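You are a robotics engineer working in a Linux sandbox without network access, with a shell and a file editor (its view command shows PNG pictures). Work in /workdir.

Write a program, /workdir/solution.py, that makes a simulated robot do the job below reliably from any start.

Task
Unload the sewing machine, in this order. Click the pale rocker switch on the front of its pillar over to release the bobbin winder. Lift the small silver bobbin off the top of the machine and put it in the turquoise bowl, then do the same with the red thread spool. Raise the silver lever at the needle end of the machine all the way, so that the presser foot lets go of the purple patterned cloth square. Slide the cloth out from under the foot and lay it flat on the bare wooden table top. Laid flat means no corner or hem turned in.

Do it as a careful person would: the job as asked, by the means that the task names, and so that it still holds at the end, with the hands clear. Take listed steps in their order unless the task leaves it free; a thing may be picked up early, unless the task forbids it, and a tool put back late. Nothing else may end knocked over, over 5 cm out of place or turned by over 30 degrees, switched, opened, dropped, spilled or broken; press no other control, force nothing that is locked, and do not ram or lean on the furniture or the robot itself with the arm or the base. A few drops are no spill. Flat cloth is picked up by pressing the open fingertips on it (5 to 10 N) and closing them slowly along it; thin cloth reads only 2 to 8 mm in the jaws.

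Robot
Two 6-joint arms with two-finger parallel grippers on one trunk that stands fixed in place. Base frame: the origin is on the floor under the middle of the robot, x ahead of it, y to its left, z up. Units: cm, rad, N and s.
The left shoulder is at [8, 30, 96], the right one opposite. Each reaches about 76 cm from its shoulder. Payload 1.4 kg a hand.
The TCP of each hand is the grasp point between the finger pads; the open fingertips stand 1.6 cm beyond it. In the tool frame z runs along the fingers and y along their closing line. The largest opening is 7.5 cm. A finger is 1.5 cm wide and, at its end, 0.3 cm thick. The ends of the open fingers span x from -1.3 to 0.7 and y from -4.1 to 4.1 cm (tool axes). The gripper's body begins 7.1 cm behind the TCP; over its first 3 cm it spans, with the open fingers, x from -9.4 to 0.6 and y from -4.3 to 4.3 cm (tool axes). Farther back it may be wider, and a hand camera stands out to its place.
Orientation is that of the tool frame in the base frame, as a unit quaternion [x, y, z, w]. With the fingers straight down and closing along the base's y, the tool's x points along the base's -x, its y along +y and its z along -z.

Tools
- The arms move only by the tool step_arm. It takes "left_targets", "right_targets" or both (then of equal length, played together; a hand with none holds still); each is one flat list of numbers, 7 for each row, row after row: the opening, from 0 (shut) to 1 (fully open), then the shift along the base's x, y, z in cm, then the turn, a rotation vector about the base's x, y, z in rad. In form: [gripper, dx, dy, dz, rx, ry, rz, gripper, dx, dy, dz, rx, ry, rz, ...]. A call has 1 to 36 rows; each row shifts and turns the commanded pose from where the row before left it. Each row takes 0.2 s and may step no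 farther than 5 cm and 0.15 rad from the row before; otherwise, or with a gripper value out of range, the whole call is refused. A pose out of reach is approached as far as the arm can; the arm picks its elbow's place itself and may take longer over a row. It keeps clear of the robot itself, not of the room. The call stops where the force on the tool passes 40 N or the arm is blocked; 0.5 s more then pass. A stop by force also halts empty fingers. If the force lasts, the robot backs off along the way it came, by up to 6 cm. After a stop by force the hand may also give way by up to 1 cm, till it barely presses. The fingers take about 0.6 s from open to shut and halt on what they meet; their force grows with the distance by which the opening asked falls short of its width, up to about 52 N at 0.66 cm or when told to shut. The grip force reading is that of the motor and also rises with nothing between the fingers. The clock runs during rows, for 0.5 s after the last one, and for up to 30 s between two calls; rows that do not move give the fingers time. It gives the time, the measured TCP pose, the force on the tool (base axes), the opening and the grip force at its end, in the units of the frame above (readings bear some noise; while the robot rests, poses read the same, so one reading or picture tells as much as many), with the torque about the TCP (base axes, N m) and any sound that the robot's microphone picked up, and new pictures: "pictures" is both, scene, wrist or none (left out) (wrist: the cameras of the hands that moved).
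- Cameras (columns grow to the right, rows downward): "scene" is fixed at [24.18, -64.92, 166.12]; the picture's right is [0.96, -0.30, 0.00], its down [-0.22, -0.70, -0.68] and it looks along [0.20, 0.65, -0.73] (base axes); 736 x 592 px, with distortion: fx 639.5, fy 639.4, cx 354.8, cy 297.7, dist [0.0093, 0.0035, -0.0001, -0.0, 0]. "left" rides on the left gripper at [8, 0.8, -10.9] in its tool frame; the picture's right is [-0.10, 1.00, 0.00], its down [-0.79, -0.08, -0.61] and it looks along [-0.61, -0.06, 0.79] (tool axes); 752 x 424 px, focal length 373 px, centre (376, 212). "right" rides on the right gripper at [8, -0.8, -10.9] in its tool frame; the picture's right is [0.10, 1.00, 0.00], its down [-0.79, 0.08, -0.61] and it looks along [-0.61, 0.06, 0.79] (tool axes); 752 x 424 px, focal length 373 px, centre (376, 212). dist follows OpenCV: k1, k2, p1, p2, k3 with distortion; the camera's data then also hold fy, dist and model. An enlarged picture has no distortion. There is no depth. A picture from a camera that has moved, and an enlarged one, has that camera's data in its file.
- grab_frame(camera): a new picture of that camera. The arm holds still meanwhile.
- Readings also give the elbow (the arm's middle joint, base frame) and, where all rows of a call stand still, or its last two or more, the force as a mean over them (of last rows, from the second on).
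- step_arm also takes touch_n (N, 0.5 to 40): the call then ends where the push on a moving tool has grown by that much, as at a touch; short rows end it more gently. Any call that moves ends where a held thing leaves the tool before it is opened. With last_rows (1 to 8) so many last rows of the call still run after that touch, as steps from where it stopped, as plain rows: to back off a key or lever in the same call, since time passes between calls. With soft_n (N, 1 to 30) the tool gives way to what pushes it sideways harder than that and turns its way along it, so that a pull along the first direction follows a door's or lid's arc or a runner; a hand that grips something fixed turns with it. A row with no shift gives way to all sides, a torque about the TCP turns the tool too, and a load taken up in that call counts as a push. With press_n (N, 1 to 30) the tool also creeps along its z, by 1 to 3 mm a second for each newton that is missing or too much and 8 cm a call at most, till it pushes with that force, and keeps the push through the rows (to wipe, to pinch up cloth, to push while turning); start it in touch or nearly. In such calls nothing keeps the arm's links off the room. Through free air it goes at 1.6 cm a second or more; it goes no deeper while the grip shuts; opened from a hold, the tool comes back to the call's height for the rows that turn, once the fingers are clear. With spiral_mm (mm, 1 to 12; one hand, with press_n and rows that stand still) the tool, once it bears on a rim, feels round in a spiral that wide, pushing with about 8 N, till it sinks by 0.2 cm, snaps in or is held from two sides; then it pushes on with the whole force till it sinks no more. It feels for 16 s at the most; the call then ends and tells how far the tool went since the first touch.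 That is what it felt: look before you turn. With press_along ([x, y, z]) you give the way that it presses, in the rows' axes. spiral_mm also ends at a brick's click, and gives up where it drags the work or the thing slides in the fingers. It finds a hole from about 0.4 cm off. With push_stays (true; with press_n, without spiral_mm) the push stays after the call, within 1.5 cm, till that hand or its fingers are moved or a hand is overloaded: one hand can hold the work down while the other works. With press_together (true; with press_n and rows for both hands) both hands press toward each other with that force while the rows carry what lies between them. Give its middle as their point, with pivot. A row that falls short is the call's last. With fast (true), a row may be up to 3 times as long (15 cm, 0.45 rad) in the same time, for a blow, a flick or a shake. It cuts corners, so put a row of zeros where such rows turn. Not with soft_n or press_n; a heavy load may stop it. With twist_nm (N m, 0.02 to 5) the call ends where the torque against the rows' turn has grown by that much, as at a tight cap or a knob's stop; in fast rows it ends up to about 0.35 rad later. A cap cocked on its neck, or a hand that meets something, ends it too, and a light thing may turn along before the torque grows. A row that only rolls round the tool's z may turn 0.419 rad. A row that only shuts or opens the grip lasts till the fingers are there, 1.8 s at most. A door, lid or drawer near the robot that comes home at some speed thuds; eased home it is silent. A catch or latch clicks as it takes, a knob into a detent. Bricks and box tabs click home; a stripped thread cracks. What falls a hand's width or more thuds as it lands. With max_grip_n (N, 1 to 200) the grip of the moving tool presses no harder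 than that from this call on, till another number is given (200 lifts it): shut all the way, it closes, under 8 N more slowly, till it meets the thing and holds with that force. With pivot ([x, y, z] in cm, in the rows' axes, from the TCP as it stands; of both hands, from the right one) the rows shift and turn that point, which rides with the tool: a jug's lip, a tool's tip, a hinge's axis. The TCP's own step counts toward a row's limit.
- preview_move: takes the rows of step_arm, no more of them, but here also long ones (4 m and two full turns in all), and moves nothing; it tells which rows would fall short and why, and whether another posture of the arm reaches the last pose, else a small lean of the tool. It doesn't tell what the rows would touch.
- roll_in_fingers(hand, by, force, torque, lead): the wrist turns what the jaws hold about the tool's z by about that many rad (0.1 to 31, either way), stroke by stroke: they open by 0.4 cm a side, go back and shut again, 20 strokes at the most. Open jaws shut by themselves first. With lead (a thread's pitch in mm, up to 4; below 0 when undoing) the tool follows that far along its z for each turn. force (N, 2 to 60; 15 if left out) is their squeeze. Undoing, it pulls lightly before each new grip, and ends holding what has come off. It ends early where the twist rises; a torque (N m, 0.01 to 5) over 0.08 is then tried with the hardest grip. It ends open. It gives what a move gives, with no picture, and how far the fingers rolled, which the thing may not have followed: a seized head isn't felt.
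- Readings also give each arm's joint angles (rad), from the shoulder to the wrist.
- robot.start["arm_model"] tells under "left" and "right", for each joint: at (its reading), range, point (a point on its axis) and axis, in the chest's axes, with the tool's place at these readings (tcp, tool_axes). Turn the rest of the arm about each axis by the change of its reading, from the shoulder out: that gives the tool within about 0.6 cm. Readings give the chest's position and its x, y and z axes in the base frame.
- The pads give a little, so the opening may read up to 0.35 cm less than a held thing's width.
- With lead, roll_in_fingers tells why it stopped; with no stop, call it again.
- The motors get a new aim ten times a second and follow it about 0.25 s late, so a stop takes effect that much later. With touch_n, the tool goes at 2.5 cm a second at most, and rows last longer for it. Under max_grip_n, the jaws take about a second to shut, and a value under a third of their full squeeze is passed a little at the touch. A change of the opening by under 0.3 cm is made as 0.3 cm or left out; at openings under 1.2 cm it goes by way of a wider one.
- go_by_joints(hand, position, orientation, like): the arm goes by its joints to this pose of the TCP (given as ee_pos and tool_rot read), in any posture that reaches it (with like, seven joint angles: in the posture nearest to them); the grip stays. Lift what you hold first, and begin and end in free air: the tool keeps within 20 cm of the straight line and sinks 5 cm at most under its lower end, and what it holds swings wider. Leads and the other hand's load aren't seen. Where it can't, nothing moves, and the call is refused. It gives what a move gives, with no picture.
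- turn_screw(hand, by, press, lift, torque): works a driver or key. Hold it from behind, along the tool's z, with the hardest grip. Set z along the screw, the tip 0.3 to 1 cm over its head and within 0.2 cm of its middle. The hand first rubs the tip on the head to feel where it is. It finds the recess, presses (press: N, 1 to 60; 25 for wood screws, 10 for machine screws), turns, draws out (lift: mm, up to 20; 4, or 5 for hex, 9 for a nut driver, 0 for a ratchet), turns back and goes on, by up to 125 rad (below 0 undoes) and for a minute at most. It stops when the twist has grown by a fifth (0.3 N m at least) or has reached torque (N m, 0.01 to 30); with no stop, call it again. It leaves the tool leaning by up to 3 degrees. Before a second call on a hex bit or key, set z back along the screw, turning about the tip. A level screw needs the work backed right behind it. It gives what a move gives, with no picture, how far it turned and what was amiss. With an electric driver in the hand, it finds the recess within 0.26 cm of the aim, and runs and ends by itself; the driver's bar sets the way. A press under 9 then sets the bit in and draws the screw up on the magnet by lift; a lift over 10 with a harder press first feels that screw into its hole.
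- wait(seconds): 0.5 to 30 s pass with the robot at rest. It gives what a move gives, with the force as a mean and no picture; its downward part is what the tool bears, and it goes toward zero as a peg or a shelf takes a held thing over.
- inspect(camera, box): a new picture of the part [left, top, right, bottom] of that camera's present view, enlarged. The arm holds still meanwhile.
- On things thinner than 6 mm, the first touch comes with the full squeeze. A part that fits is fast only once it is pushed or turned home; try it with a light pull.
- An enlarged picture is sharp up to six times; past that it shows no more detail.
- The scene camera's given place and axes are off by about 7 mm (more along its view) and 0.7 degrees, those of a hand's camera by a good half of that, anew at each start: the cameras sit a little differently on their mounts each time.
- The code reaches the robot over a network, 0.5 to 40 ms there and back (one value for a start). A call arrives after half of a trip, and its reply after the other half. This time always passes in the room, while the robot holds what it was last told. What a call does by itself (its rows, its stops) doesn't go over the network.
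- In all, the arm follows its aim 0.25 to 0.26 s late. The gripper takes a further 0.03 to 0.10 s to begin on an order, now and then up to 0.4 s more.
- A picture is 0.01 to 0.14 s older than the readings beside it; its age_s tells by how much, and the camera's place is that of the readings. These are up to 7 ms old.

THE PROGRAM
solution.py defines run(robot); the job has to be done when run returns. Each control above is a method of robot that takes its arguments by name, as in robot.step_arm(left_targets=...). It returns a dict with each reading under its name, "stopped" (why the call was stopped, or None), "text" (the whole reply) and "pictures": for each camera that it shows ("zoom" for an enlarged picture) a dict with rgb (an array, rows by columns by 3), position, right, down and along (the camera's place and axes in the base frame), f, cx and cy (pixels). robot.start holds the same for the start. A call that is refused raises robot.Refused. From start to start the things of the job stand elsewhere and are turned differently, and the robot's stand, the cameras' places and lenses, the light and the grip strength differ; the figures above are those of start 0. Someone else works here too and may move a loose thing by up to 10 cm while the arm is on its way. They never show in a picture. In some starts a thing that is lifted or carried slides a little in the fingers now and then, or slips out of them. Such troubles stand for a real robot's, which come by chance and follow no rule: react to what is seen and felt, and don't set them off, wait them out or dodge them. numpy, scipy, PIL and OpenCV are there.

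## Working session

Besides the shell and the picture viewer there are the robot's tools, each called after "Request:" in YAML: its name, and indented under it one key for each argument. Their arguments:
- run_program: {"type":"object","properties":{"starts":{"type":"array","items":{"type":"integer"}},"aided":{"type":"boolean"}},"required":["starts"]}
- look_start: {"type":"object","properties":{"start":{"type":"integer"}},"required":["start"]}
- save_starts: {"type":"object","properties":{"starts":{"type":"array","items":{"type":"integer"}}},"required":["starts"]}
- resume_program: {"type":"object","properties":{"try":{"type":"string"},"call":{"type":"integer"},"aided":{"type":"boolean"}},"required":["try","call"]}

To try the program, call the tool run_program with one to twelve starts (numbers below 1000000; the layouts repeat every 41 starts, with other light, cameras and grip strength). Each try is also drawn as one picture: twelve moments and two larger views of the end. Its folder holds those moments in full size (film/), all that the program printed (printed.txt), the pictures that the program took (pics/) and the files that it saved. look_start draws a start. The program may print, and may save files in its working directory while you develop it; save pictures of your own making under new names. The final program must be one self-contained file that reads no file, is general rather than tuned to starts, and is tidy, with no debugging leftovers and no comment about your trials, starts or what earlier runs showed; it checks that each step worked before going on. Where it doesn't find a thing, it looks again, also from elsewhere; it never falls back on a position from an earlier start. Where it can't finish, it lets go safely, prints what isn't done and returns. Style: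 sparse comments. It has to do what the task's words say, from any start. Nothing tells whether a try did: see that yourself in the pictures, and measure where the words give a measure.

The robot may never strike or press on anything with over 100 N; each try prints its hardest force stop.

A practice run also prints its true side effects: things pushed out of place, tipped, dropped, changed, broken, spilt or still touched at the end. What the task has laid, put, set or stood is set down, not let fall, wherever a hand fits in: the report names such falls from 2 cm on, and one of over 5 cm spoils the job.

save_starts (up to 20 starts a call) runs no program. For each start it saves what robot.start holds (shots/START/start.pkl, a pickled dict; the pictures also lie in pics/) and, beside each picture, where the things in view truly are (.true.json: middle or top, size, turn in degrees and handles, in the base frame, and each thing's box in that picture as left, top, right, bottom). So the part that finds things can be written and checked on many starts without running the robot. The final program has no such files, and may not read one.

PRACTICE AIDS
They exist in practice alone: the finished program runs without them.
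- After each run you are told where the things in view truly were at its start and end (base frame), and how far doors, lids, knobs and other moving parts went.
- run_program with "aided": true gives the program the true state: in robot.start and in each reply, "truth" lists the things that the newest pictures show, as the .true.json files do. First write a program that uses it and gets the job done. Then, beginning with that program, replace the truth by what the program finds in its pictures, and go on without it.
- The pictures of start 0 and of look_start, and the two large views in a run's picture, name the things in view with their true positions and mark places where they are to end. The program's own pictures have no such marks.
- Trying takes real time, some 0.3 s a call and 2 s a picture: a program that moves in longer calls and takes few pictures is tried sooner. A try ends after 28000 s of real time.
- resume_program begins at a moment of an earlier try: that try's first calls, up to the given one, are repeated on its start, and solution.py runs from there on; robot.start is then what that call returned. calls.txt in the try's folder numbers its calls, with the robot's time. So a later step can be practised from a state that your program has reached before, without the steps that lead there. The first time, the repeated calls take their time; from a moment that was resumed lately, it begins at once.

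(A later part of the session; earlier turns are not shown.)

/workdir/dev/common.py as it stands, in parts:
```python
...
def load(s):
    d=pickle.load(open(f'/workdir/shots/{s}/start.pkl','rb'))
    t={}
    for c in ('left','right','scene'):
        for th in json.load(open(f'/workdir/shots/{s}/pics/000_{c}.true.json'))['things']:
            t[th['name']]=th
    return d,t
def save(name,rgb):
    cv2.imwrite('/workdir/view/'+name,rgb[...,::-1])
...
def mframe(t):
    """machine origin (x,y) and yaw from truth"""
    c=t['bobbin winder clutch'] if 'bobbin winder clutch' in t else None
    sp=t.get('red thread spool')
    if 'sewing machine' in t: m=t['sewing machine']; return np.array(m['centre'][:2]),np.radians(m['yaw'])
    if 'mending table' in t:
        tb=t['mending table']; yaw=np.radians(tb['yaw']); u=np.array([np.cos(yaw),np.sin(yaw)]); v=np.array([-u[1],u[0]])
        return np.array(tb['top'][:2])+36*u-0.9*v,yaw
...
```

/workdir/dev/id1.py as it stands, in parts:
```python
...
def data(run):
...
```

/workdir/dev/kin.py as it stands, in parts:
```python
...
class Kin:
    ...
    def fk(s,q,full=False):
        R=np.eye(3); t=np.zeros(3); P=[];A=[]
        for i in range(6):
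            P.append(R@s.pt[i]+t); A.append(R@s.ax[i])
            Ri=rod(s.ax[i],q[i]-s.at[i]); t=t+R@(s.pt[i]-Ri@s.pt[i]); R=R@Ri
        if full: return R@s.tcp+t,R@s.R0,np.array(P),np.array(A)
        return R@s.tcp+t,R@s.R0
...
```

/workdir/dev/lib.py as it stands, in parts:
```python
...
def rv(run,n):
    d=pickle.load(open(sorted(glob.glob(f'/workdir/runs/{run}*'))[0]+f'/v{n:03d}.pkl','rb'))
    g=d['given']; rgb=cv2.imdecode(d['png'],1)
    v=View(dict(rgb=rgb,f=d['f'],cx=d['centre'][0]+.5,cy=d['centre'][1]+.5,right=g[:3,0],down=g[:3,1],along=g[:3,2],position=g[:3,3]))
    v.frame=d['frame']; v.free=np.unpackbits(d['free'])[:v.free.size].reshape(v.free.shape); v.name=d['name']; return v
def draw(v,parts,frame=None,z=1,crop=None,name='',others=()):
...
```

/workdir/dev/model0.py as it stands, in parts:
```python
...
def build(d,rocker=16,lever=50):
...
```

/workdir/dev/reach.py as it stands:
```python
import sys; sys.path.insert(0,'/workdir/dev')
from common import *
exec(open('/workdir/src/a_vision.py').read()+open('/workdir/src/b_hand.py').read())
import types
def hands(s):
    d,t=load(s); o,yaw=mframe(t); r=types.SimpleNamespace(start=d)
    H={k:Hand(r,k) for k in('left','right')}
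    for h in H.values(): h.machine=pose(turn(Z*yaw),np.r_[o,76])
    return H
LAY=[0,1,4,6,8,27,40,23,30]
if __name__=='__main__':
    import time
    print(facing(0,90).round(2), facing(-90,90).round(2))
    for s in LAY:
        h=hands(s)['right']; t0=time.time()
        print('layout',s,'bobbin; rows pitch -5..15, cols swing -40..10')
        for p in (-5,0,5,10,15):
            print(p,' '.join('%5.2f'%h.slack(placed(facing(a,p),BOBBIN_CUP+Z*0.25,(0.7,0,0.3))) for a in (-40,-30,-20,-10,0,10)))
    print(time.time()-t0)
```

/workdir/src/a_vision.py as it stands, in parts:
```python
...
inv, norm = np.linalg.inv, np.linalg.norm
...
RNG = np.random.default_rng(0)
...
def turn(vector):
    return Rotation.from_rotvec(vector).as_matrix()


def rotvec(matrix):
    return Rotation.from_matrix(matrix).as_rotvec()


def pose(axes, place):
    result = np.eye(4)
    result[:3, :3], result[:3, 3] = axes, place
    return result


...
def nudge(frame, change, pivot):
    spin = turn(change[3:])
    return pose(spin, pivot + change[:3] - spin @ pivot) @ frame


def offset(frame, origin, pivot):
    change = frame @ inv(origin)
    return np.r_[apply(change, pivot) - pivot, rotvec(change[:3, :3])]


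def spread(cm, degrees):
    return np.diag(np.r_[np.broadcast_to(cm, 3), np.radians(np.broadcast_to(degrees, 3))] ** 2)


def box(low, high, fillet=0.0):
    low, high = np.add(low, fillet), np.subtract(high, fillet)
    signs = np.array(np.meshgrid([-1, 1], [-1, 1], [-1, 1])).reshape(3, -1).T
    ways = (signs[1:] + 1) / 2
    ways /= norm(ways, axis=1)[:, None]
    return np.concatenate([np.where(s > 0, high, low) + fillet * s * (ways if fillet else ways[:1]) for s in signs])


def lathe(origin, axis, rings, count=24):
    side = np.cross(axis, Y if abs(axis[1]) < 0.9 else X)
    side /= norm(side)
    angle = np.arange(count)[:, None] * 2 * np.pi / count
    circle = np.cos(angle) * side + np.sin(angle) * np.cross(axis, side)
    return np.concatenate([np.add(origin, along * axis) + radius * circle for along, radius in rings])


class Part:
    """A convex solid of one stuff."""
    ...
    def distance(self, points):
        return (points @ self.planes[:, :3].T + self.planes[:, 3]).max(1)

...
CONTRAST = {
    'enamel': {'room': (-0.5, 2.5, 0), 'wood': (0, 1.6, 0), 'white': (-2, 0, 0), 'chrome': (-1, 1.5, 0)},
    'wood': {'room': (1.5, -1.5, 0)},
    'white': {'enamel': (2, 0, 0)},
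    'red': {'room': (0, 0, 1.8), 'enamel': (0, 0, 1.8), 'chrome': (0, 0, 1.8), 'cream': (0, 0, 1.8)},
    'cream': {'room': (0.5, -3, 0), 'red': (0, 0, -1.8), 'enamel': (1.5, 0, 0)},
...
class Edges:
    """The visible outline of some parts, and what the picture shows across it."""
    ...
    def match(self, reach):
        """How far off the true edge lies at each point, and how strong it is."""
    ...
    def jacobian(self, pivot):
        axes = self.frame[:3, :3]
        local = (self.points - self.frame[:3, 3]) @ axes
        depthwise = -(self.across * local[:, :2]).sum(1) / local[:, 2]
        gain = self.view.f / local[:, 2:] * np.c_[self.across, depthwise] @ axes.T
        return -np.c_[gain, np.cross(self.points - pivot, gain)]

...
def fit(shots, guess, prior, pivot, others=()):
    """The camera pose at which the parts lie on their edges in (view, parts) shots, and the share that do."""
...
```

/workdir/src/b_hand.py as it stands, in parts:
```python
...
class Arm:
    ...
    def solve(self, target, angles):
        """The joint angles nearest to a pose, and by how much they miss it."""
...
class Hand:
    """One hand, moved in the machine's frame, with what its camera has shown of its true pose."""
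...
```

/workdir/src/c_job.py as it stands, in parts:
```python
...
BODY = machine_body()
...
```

View /workdir/view/a.png

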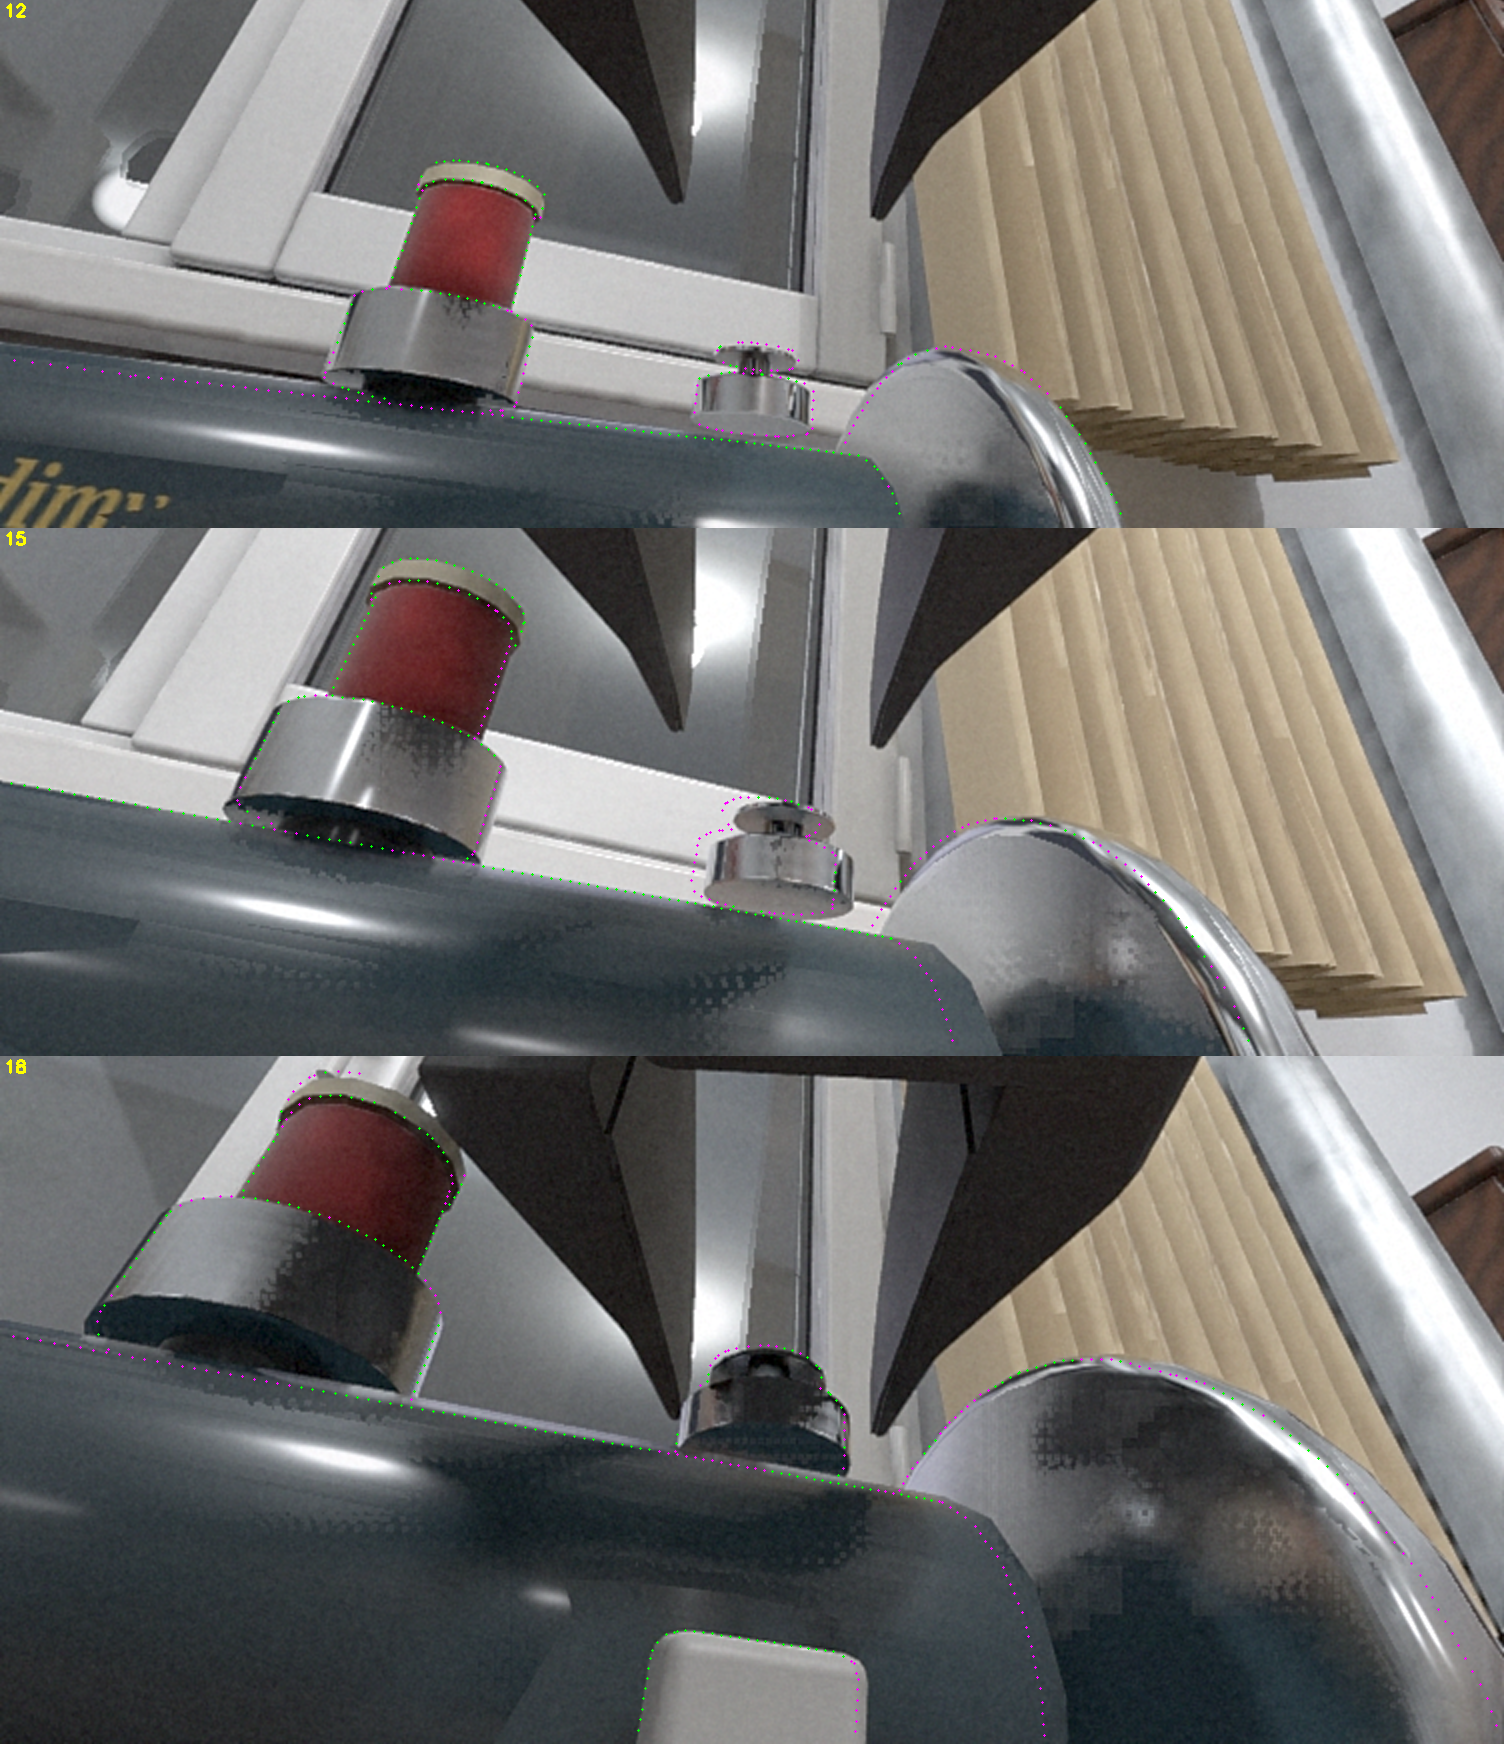

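```bash
cd /workdir/dev; cat > ba.py <<'EOF'
from lib import *
P0=dict(scr=1.98,sc0=23.78,sc1=25.4,tr=1.35,f0=28.18,f1=28.55,fr=1.48,bcr=1.43,bc0=24.1,bc1=25.0,br=1.03,b0=25.62,b1=25.8,
 rw=0.95,rh=1.4,rf=0.62,rb=0.18,rz=19.0,a0z=20.45,a0r=2.74,a1z=20.87,a1r=2.48,a2z=20.7,a2r=2.85,a3z=20.47,a3r=3.31,a3u=15.1,
 p0=3.22,p1=3.42,pl=4.45,pm=3.1,wu=17.52,wz=20.47,wr=6.15,wr2=5.65,ww=0.7,wm=0.3,h0=-15.6,h1=-11.3,hv=2.46,hz0=12.55,hz1=23.96)
def model(p,tilt=8,bob=True,wheel='chrome'):
    ring=lambda x,z,r: lathe([x,0,z],X,[(0,r)],32)
    S=np.array([5.,0,0]);B=np.array([12.5,0,0])
    parts=[BODY[0],BODY[1],
     Part('enamel',lathe([11,0,0],Z,[(5.4,p['pl']),(9.4,p['pm'])],32)),Part('enamel',lathe([11,0,0],Z,[(9.4,p['p0']),(20.5,p['p1'])],32)),
     Part('enamel',np.r_[ring(-12,p['a0z'],p['a0r']),ring(0,p['a1z'],p['a1r'])]),
     Part('enamel',np.r_[ring(0,p['a1z'],p['a1r']),ring(7,p['a2z'],p['a2r'])]),
     Part('enamel',np.r_[ring(7,p['a2z'],p['a2r']),ring(p['a3u'],p['a3z'],p['a3r'])]),
     Part('enamel',box([p['h0'],-p['hv'],p['hz0']],[p['h1'],p['hv'],p['hz1']],1.0)),
     Part('chrome',lathe(S,Z,[(p['sc0'],p['scr']),(p['sc1'],p['scr'])],32)),Part('chrome',lathe(B,Z,[(p['bc0'],p['bcr']),(p['bc1'],p['bcr'])],32)),
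     Part(wheel,lathe([p['wu'],0,p['wz']],X,[(-p['ww'],p['wr2']),(-p['wm'],p['wr']),(p['wm'],p['wr']),(p['ww'],p['wr2'])],48))]+BODY[10:]+[
     Part('white',box([-p['rw'],-p['rf'],-p['rh']],[p['rw'],p['rb'],p['rh']],0.2)@turn(X*np.radians(tilt)).T+[11,-4,p['rz']]),
     Part('red',lathe(S,Z,[(24.6,p['tr']),(p['f0'],p['tr'])],32)),Part('cream',lathe(S,Z,[(p['f0'],p['fr']),(p['f1'],p['fr'])],32))]
    if bob: parts.append(Part('chrome',lathe(B,Z,[(p['b0'],p['br']),(p['b1'],p['br'])],32)))
    return parts
def adjust(items,p,free,reach,build=model,sd=0.1,p0=P0):
    n=len(free); H=np.eye(n)/sd**2; g=-np.array([p[k]-p0[k] for k in free])/sd**2; keep=[]; cache={}
    for it in items:
        key=it['args']
        if key not in cache: cache[key]=(build(p,*key),[build({**p,k:p[k]+0.02},*key) for k in free])
        parts,alts=cache[key]; v=it['view']; E=Edges(v,it['T'],parts,(),4)
        if len(E)<20: keep.append(None); continue
        miss,st=E.match(reach); eye=it['T'][:3,3]; Jp=E.jacobian(it['pivot'])
        own=np.array([np.abs(q.distance(E.points)) for q in parts]).argmin(0)
        nrm=-Jp[:,:3]; sc=norm(nrm,axis=1); nrm=nrm/sc[:,None]; Jm=np.zeros((len(E),n))
        for j,alt in enumerate(alts):
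            for i in np.unique(own):
                if alt[i] is parts[i] or np.array_equal(alt[i].points,parts[i].points): continue
                m=own==i; Jm[m,j]=((nrm[m]@alt[i].points.T).max(1)-(nrm[m]@parts[i].points.T).max(1))*sc[m]/0.02
        noise=max(1,reach/3); w=st**2/(1+(miss/noise)**2)**2/(8*noise**2)
        W=inv(it['prior']); A=Jp.T@(Jp*w[:,None])+W; b=Jp.T@(w*miss)-W@offset(it['T'],it['T0'],it['pivot']); C=Jp.T@(Jm*w[:,None])
        H+=Jm.T@(Jm*w[:,None])-C.T@np.linalg.solve(A,C); g+=Jm.T@(w*miss)-C.T@np.linalg.solve(A,b); keep.append((A,b,C))
        it['q']=np.mean((np.abs(miss)<1.5)&(st>0.3))
    d=np.linalg.solve(H,g)
    for k,x in zip(free,d): p[k]+=x
    for it,k in zip(items,keep):
        if k: it['T']=nudge(it['T'],np.linalg.solve(k[0],k[1]-k[2]@d),it['pivot'])
    return np.sqrt(np.diag(inv(H)))
if __name__=='__main__':
    p=dict(P0); items=[]
    for run,ns in (('009',[4,6,7,8,9,10,11,13,14,16,17,18,20,22,24]),('013',[4,6,7,8,9,10,12,13,15,16,17,18,19,20,21])):
        for n in ns:
            v=rv(run,n); piv=v.frame[:3,3]+v.frame[:3,2]*13; parts=model(p,8,True,'plain'); best=[]
            for k in range(6):
                g=nudge(v.frame,np.r_[RNG.normal(0,0.2,3),RNG.normal(0,0.01,3)],piv); f,q=fit([(v,parts)],g,spread(0.4,1.2),piv); best.append((q,f))
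            q,f=max(best,key=lambda x:x[0]); items.append(dict(view=v,T=f,T0=v.frame,pivot=piv,prior=spread(0.7,2.5),args=(8,True),name=f'{run}_{n}'))
    free=[k for k in p if k not in('b1','rz','rb')]
    for reach in (8,8,6,6,5,5,4,4,3,3,3): sd=adjust(items,p,free,reach); print(reach,np.mean([it['q'] for it in items]).round(3))
    print({k:(round(float(p[k]),2),round(float(p[k]-P0[k]),2),round(float(s),2)) for k,s in zip(free,sd)})
    for it in items: o=offset(it['T'],it['T0'],it['pivot']); print(it['name'],'%.2f'%it['q'],o[:3],np.degrees(o[3:]))
    pickle.dump((p,{it['name']:it['T'] for it in items}),open('ba.pkl','wb'))
    by={it['name']:it for it in items}
    save('a.png',np.concatenate([draw(by[n]['view'],model(p),by[n]['T'],2,(0,y,752,424),n) for n,y in (('013_15',160),('013_18',80),('013_7',100))]))
EOF
python3 ba.py
```

```text
8 0.521
8 0.608
6 0.645
6 0.647
5 0.653
5 0.655
4 0.665
4 0.665
3 0.668
3 0.669
3 0.669
{'scr': (1.97, -0.01, 0.01), 'sc0': (23.77, -0.01, 0.04), 'sc1': (25.34, -0.06, 0.02), 'tr': (1.36, 0.01, 0.01), 'f0': (28.16, -0.02, 0.03), 'f1': (28.5, -0.05, 0.03), 'fr': (1.47, -0.01, 0.02), 'bcr': (1.44, 0.01, 0.02), 'bc0': (24.1, 0.0, 0.07), 'bc1': (25.01, 0.01, 0.05), 'br': (1.0, -0.03, 0.03), 'b0': (25.63, 0.01, 0.08), 'rw': (0.91, -0.04, 0.01), 'rh': (1.41, 0.01, 0.01), 'rf': (0.64, 0.02, 0.06), 'a0z': (20.5, 0.05, 0.04), 'a0r': (2.69, -0.05, 0.04), 'a1z': (20.93, 0.06, 0.04), 'a1r': (2.46, -0.02, 0.04), 'a2z': (20.7, 0.0, 0.04), 'a2r': (2.84, -0.01, 0.04), 'a3z': (20.55, 0.08, 0.03), 'a3r': (3.27, -0.04, 0.04), 'a3u': (15.01, -0.09, 0.03), 'p0': (3.25, 0.03, 0.07), 'p1': (3.46, 0.04, 0.07), 'pl': (4.45, 0.0, 0.1), 'pm': (3.1, 0.0, 0.1), 'wu': (17.5, -0.02, 0.04), 'wz': (20.37, -0.1, 0.03), 'wr': (6.11, -0.04, 0.03), 'wr2': (5.7, 0.05,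 0.08), 'ww': (0.74, 0.04, 0.06), 'wm': (0.37, 0.07, 0.04), 'h0': (-15.61, -0.01, 0.08), 'h1': (-11.29, 0.01, 0.08), 'hv': (2.47, 0.01, 0.09), 'hz0': (12.56, 0.01, 0.1), 'hz1': (23.94, -0.02, 0.07)}
009_4 0.74 [-0.09 -0.05  0.13] [-0.34  0.21 -0.29]
009_6 0.85 [-0.01 -0.08  0.06] [-0.64  0.17 -0.05]
009_7 0.82 [-0.01 -0.06  0.02] [-0.43  0.46 -0.25]
009_8 0.81 [-0.02 -0.05  0.02] [-0.4   0.46 -0.35]
009_9 0.72 [-0.02 -0.11 -0.01] [ 0.34  0.15 -0.27]
009_10 0.74 [-0.03 -0.13 -0.02] [ 0.18  0.24 -0.22]
009_11 0.81 [-0.07 -0.08 -0.09] [ 0.28  0.4  -0.51]
009_13 0.61 [ 0.04 -0.02 -0.07] [ 0.5  -0.4   0.32]
009_14 0.57 [-0.1  -0.17  0.01] [-0.95  0.34 -1.34]
009_16 0.55 [-0.14  0.14  0.06] [-0.41  0.29 -1.06]
009_17 0.57 [-0.07  0.22  0.15] [ 2.24  0.9  -0.87]
009_18 0.59 [-0.08  0.27  0.17] [ 2.09  0.55 -0.42]
009_20 0.50 [-0.01  0.06  0.04] [ 1.04 -0.2   0.2 ]
009_22 0.56 [ 0.01 -0.08 -0.05] [-0.22 -0.17 -0.37]
009_24 0.53 [ 0.01 -0.09 -0.05] [-0.19 -0.14 -0.33]
013_4 0.78 [-0.04 -0.05  0.08] [-0.16  0.18 -0.14]
013_6 0.86 [-0.02 -0.07  0.06] [-0.57  0.18 -0.06]
013_7 0.84 [-0.02 -0.06  0.02] [-0.33  0.32 -0.27]
013_8 0.85 [-0.03 -0.08 -0.  ] [-0.12  0.37 -0.36]
013_9 0.81 [-0.02 -0.06  0.01] [-0.22  0.39 -0.26]
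013_10 0.87 [-0.08 -0.02 -0.05] [ 0.1   0.46 -0.65]
013_12 0.61 [ 0.02  0.04 -0.06] [ 0.6  -0.49  0.26]
013_13 0.61 [-0.04  0.    0.05] [-0.63  0.07 -0.13]
013_15 0.67 [-0.18  0.14  0.06] [-0.31  0.36 -1.64]
013_16 0.52 [-0.03  0.21  0.08] [ 1.3   0.72 -0.24]
013_17 0.46 [ 0.06  0.13 -0.03] [0.22 0.4  0.36]
013_18 0.62 [0.15 0.17 0.15] [ 1.68  0.15 -0.23]
013_19 0.53 [0.15 0.13 0.11] [ 1.58  0.25 -0.17]
013_20 0.51 [0.03 0.18 0.06] [-0.02 -0.18  0.22]
013_21 0.55 [-0.07  0.25 -0.02] [ 0.45 -0.17 -0.02]
```

View /workdir/view/a.png

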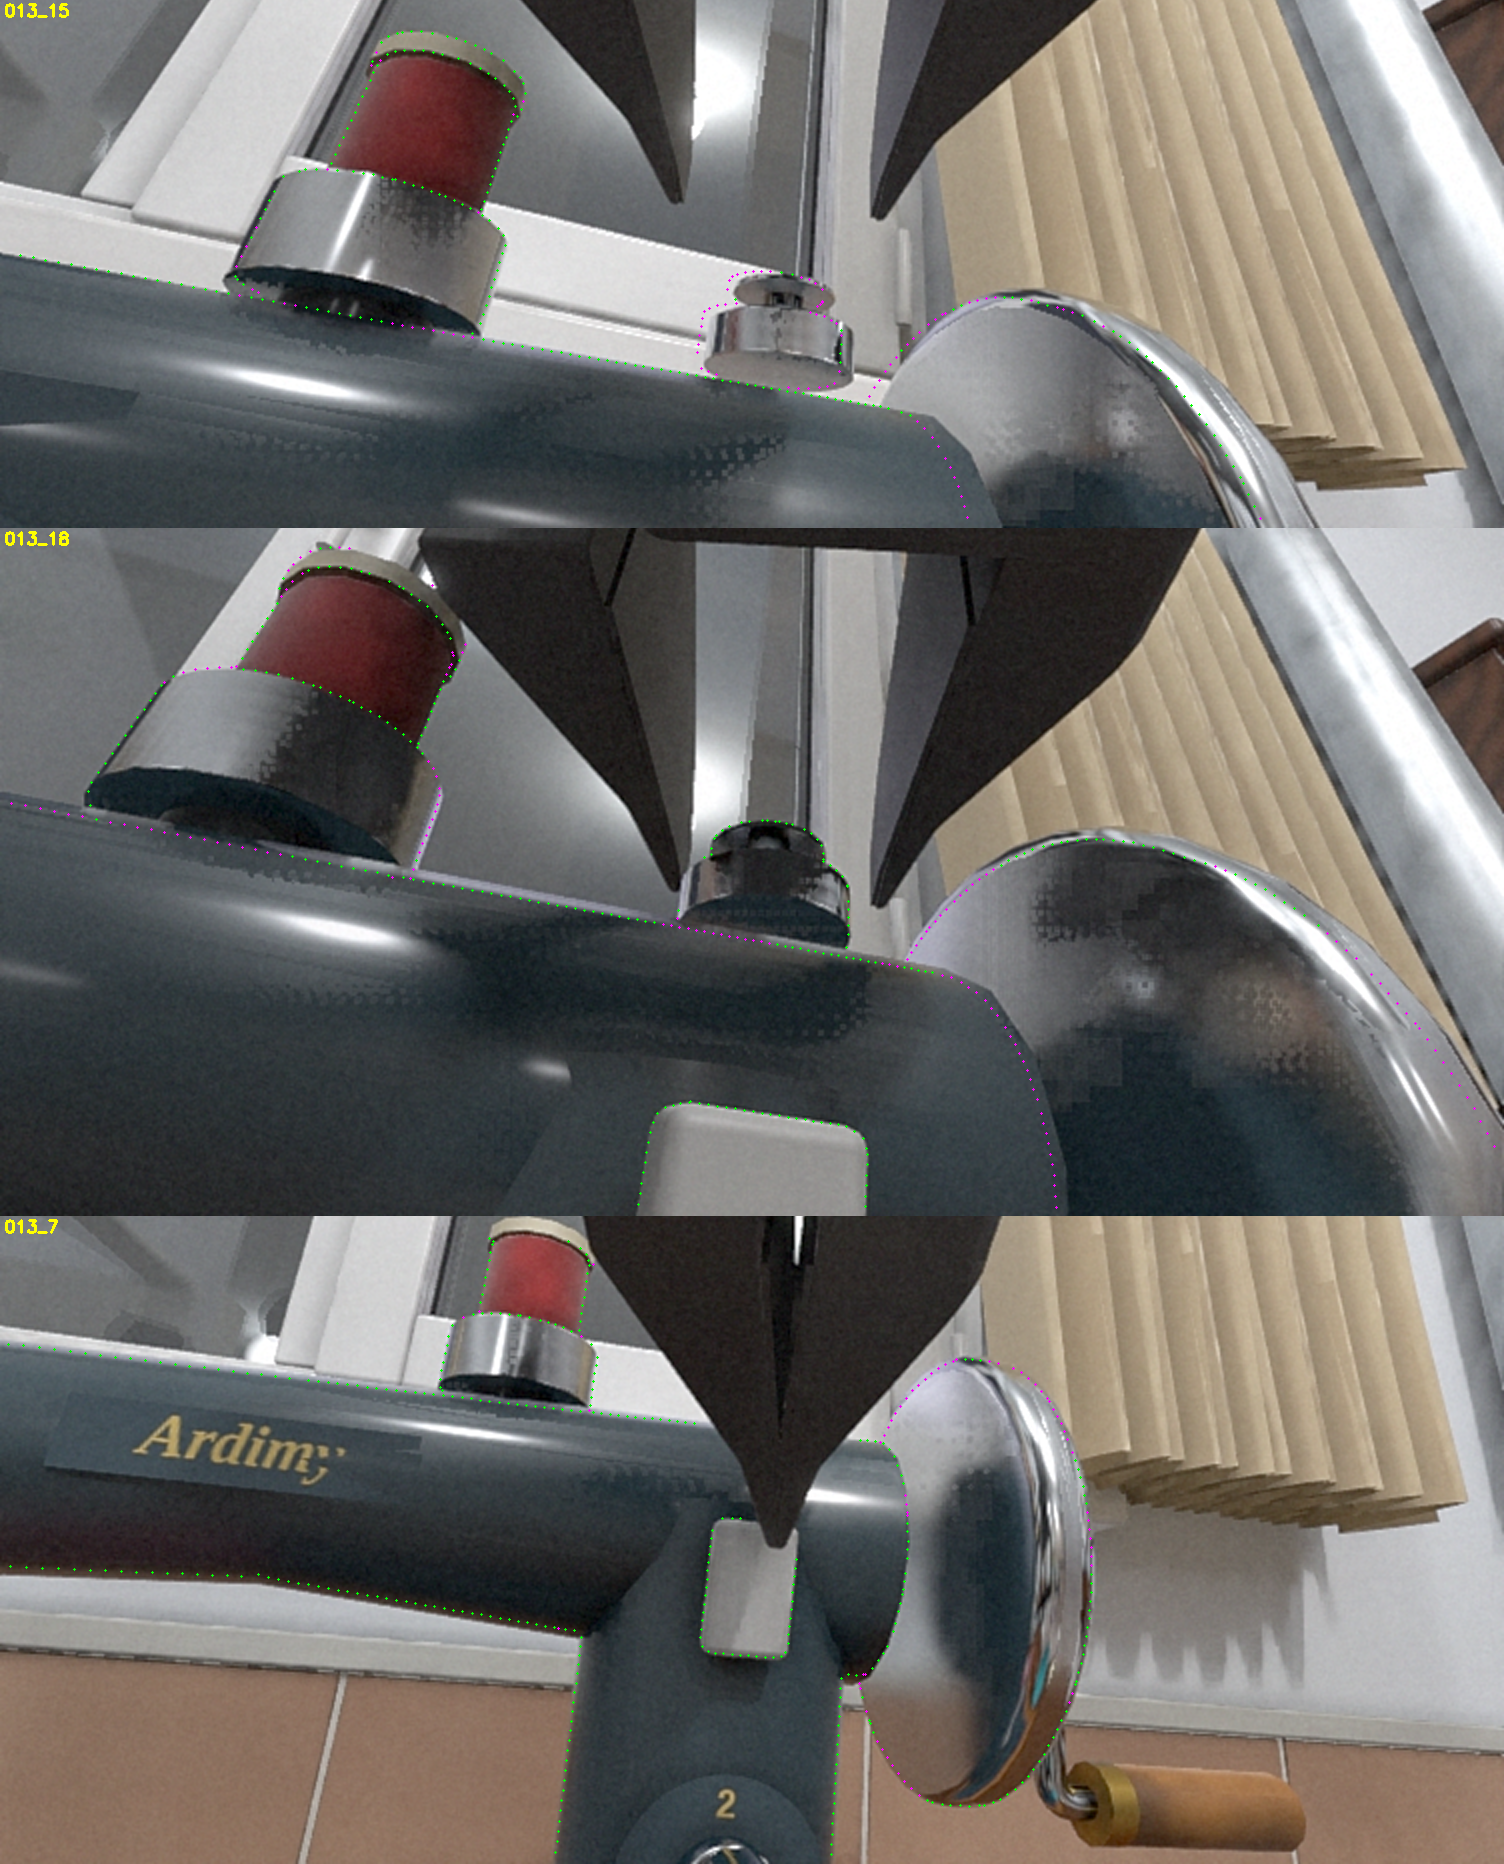

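```bash
cd /workdir/dev; cat > t6.py <<'EOF'
from lib import *
import ba
p,Ts=pickle.load(open('ba.pkl','rb'))
CONTRAST['wheel']={}; CONTRAST['enamel']['wheel']=None
d,t=load(0); o,yaw=mframe(t); M=pose(turn(Z*yaw),np.r_[o,76])
import types; h=Hand(types.SimpleNamespace(start=d),'right'); nominal=h.mount; mount=nudge(nominal,np.r_[-.33,.41,-.28,np.radians([-.19,-.07,-.02])],nominal[:3,3])
def drift(v,f):
    read=inv(M)@v.given@inv(nominal); seen=f@inv(mount); return seen[:3,3]-read[:3,3],np.degrees(rotvec(read[:3,:3].T@seen[:3,:3])),seen
def score(v,f,parts):
    E=Edges(v,f,parts); m,s=E.match(3); return np.mean(s*np.exp(-(m/1.3)**2/2))
for run,ns in (('013',[7,10,12,13,14,15,16,17,18,19,20,21]),('009',[11,13,14,15,16,17,18,20,22,24])):
  for n in ns:
    v=rv(run,n); read=inv(M)@v.given@inv(nominal); out=[]
    ref=drift(rv('013',10),Ts['013_10']); g=pose(read[:3,:3]@turn(np.radians(ref[1])),read[:3,3]+ref[0]); piv=g[:3,3]
    for wheel,K in (('chrome',1),('wheel',1),('wheel',4)):
        parts=ba.model(p,8,True,wheel); t0=time.time()
        res=[fit([(v,parts)],g@mount,spread(0.4,1.5),piv) for k in range(K)]
        f,q=max(res,key=lambda r:score(v,r[0],parts)); dd=drift(v,f); out.append('%s %s q%.2f'%(dd[0],dd[1].round(1),q))
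    print(run,n,' | '.join(out))
print(time.time()-t0)
EOF
python3 t6.py
```

```text
013 7 [-0.45 -0.39  0.95] [ 0.3 -1.2 -2.7] q0.84 | [-0.45 -0.38  0.95] [ 0.3 -1.2 -2.7] q0.96 | [-0.45 -0.38  0.95] [ 0.3 -1.3 -2.7] q0.96
013 10 [-0.61 -0.37  0.98] [ 0.  -1.2 -2.8] q0.86 | [-0.61 -0.38  0.98] [ 0.1 -1.2 -2.7] q0.99 | [-0.61 -0.36  0.98] [ 0.1 -1.3 -2.7] q0.99
013 12 [-0.55 -0.4   1.11] [-0.2 -1.6 -2.7] q0.59 | [-0.56 -0.51  1.12] [ 0.  -1.5 -3. ] q0.70 | [-0.56 -0.51  1.12] [ 0.  -1.5 -3. ] q0.70
013 13 [-0.52 -0.51  1.05] [-0.5 -1.5 -2.4] q0.62 | [-0.49 -0.66  1.03] [-0.6 -1.3 -3.2] q0.75 | [-0.49 -0.66  1.03] [-0.6 -1.3 -3.2] q0.75
013 14 [-0.51 -0.71  1.  ] [-0.4 -1.3 -3.3] q0.61 | [-0.5 -0.7  1. ] [-0.5 -1.3 -3.3] q0.72 | [-0.5  -0.71  1.  ] [-0.5 -1.3 -3.3] q0.73
013 15 [-0.52 -0.7   1.  ] [-0.4 -1.1 -3.3] q0.63 | [-0.52 -0.67  1.  ] [-0.5 -1.2 -3.3] q0.76 | [-0.52 -0.67  1.  ] [-0.5 -1.2 -3.3] q0.77
013 16 [-0.84 -0.48  0.96] [ 0.2 -1.3 -2.9] q0.50 | [-0.84 -0.47  0.98] [ 0.1 -1.3 -3. ] q0.55 | [-0.84 -0.47  0.98] [ 0.1 -1.3 -3. ] q0.54
013 17 [-0.79 -0.46  0.96] [ 0.3 -1.3 -3. ] q0.50 | [-0.79 -0.43  0.97] [ 0.1 -1.4 -3. ] q0.57 | [-0.79 -0.43  0.97] [ 0.1 -1.4 -3. ] q0.57
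013 18 [-0.58 -0.68  0.96] [ 0.4 -1.6 -2.6] q0.58 | [-0.58 -0.66  0.96] [ 0.3 -1.6 -2.6] q0.70 | [-0.58 -0.66  0.96] [ 0.3 -1.6 -2.6] q0.71
013 19 [-0.6  -0.61  0.96] [ 0.3 -1.5 -2.6] q0.51 | [-0.6  -0.59  0.95] [ 0.2 -1.3 -2.6] q0.60 | [-0.6  -0.59  0.95] [ 0.2 -1.3 -2.6] q0.61
013 20 [-0.6  -0.73  0.78] [ 0.1 -0.3 -3.4] q0.52 | [-0.64 -0.57  0.82] [-0.4 -0.7 -2.9] q0.56 | [-0.64 -0.57  0.82] [-0.4 -0.7 -2.9] q0.56
013 21 [-0.8  -0.42  1.06] [-0.5 -1.3 -2.6] q0.57 | [-0.81 -0.42  1.06] [-0.5 -1.3 -2.6] q0.65 | [-0.81 -0.42  1.06] [-0.5 -1.3 -2.6] q0.65
009 11 [-0.6  -0.36  0.97] [ 0.  -1.2 -2.7] q0.81 | [-0.6  -0.34  0.97] [ 0.  -1.2 -2.7] q0.92 | [-0.6  -0.34  0.97] [ 0.  -1.2 -2.8] q0.92
009 13 [-0.53 -0.5   1.07] [-0.3 -1.4 -2.5] q0.62 | [-0.53 -0.58  1.08] [-0.2 -1.2 -2.7] q0.71 | [-0.53 -0.58  1.08] [-0.2 -1.2 -2.7] q0.72
009 14 [-0.53 -0.5   1.04] [-0.5 -1.4 -2.5] q0.53 | [-0.51 -0.56  1.03] [-0.5 -1.3 -2.7] q0.64 | [-0.51 -0.56  1.03] [-0.5 -1.3 -2.7] q0.65
009 15 [-0.51 -0.5   1.08] [-0.6 -1.4 -2.4] q0.58 | [-0.5  -0.56  1.07] [-0.5 -1.3 -2.6] q0.69 | [-0.5  -0.56  1.07] [-0.5 -1.3 -2.6] q0.70
009 16 [-0.52 -0.5   1.06] [-0.4 -1.4 -2.5] q0.48 | [-0.5  -0.55  1.04] [-0.4 -1.3 -2.7] q0.57 | [-0.5  -0.55  1.04] [-0.4 -1.3 -2.7] q0.57
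009 17 [-0.57 -0.61  1.01] [ 0.3 -1.8 -2.6] q0.57 | [-0.57 -0.61  1.  ] [ 0.3 -1.7 -2.6] q0.66 | [-0.57 -0.61  1.  ] [ 0.3 -1.7 -2.6] q0.66
009 18 [-0.8  -0.48  0.93] [ 0.2 -1.6 -2.5] q0.59 | [-0.8  -0.48  0.93] [ 0.2 -1.6 -2.5] q0.70 | [-0.8  -0.48  0.93] [ 0.2 -1.6 -2.5] q0.70
009 20 [-0.82 -0.48  0.96] [ 0.3 -1.6 -2.6] q0.49 | [-0.82 -0.45  0.96] [ 0.2 -1.6 -2.6] q0.60 | [-0.82 -0.45  0.96] [ 0.2 -1.6 -2.6] q0.60
009 22 [-0.69 -0.52  1.03] [ 0.4 -1.9 -2.6] q0.55 | [-0.68 -0.51  1.02] [ 0.3 -1.8 -2.5] q0.71 | [-0.68 -0.51  1.02] [ 0.3 -1.8 -2.5] q0.71
009 24 [-0.46 -0.66  1.07] [ 0.7 -1.8 -2.6] q0.54 | [-0.46 -0.65  1.07] [ 0.6 -1.8 -2.6] q0.70 | [-0.46 -0.65  1.07] [ 0.6 -1.7 -2.6] q0.70
0.2767457962036133
```

```bash
cd /workdir/dev; cat > id4.py <<'EOF'
from id1 import *
import re
for run in ('010_start0','010_start4'):
    D,QC,Q,QR,E=data(run); K=Kin(D['start'],'right'); T=[]
    for r,q in zip(D['log'],QR):
        p,R,P,A=K.fk(q,True); Jm=np.r_[np.cross(A,p-P).T/100,A.T]
        g=lambda k: np.array(eval(re.search('right_'+k+r': (\[.*\])',r['text']).group(1)))
        F=g('mean force') if 'right_mean force' in r['text'] else g('contact_force')
        T.append(Jm.T@np.r_[F,g('moment')])
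    T=np.array(T)[7:]; lag=(QC-QR)[7:]
    for i in range(6):
        a=np.polyfit(T[:,i],lag[:,i],1); b=np.polyfit(lag[:,i],T[:,i],1); print(run,i,'K %.1f / %.1f'%(-1/a[0],-b[0]),'corr %.2f'%np.corrcoef(T[:,i],lag[:,i])[0,1],'tau range',np.percentile(T[:,i],[3,97]))
EOF
python3 id4.py
```

```text
010_start0 0 K 174.7 / 71.2 corr -0.64 tau range [-0.64  0.74]
010_start0 1 K 96.5 / 38.5 corr -0.63 tau range [-0.91  1.25]
010_start0 2 K 141.6 / 101.8 corr -0.85 tau range [-1.36  1.59]
010_start0 3 K -87.9 / -31.0 corr 0.59 tau range [-0.77  0.86]
010_start0 4 K -266.5 / -8.8 corr 0.18 tau range [-0.48  0.39]
010_start0 5 K 44.1 / 5.8 corr -0.36 tau range [-0.13  0.1 ]
010_start4 0 K 139.7 / 68.1 corr -0.70 tau range [-0.57  0.61]
010_start4 1 K 122.0 / 36.4 corr -0.55 tau range [-0.96  1.41]
010_start4 2 K 136.0 / 102.9 corr -0.87 tau range [-1.26  1.58]
010_start4 3 K -99.1 / -31.4 corr 0.56 tau range [-0.6   0.77]
010_start4 4 K -131.0 / -9.6 corr 0.27 tau range [-0.36  0.31]
010_start4 5 K 29.1 / 5.0 corr -0.41 tau range [-0.12  0.1 ]
```

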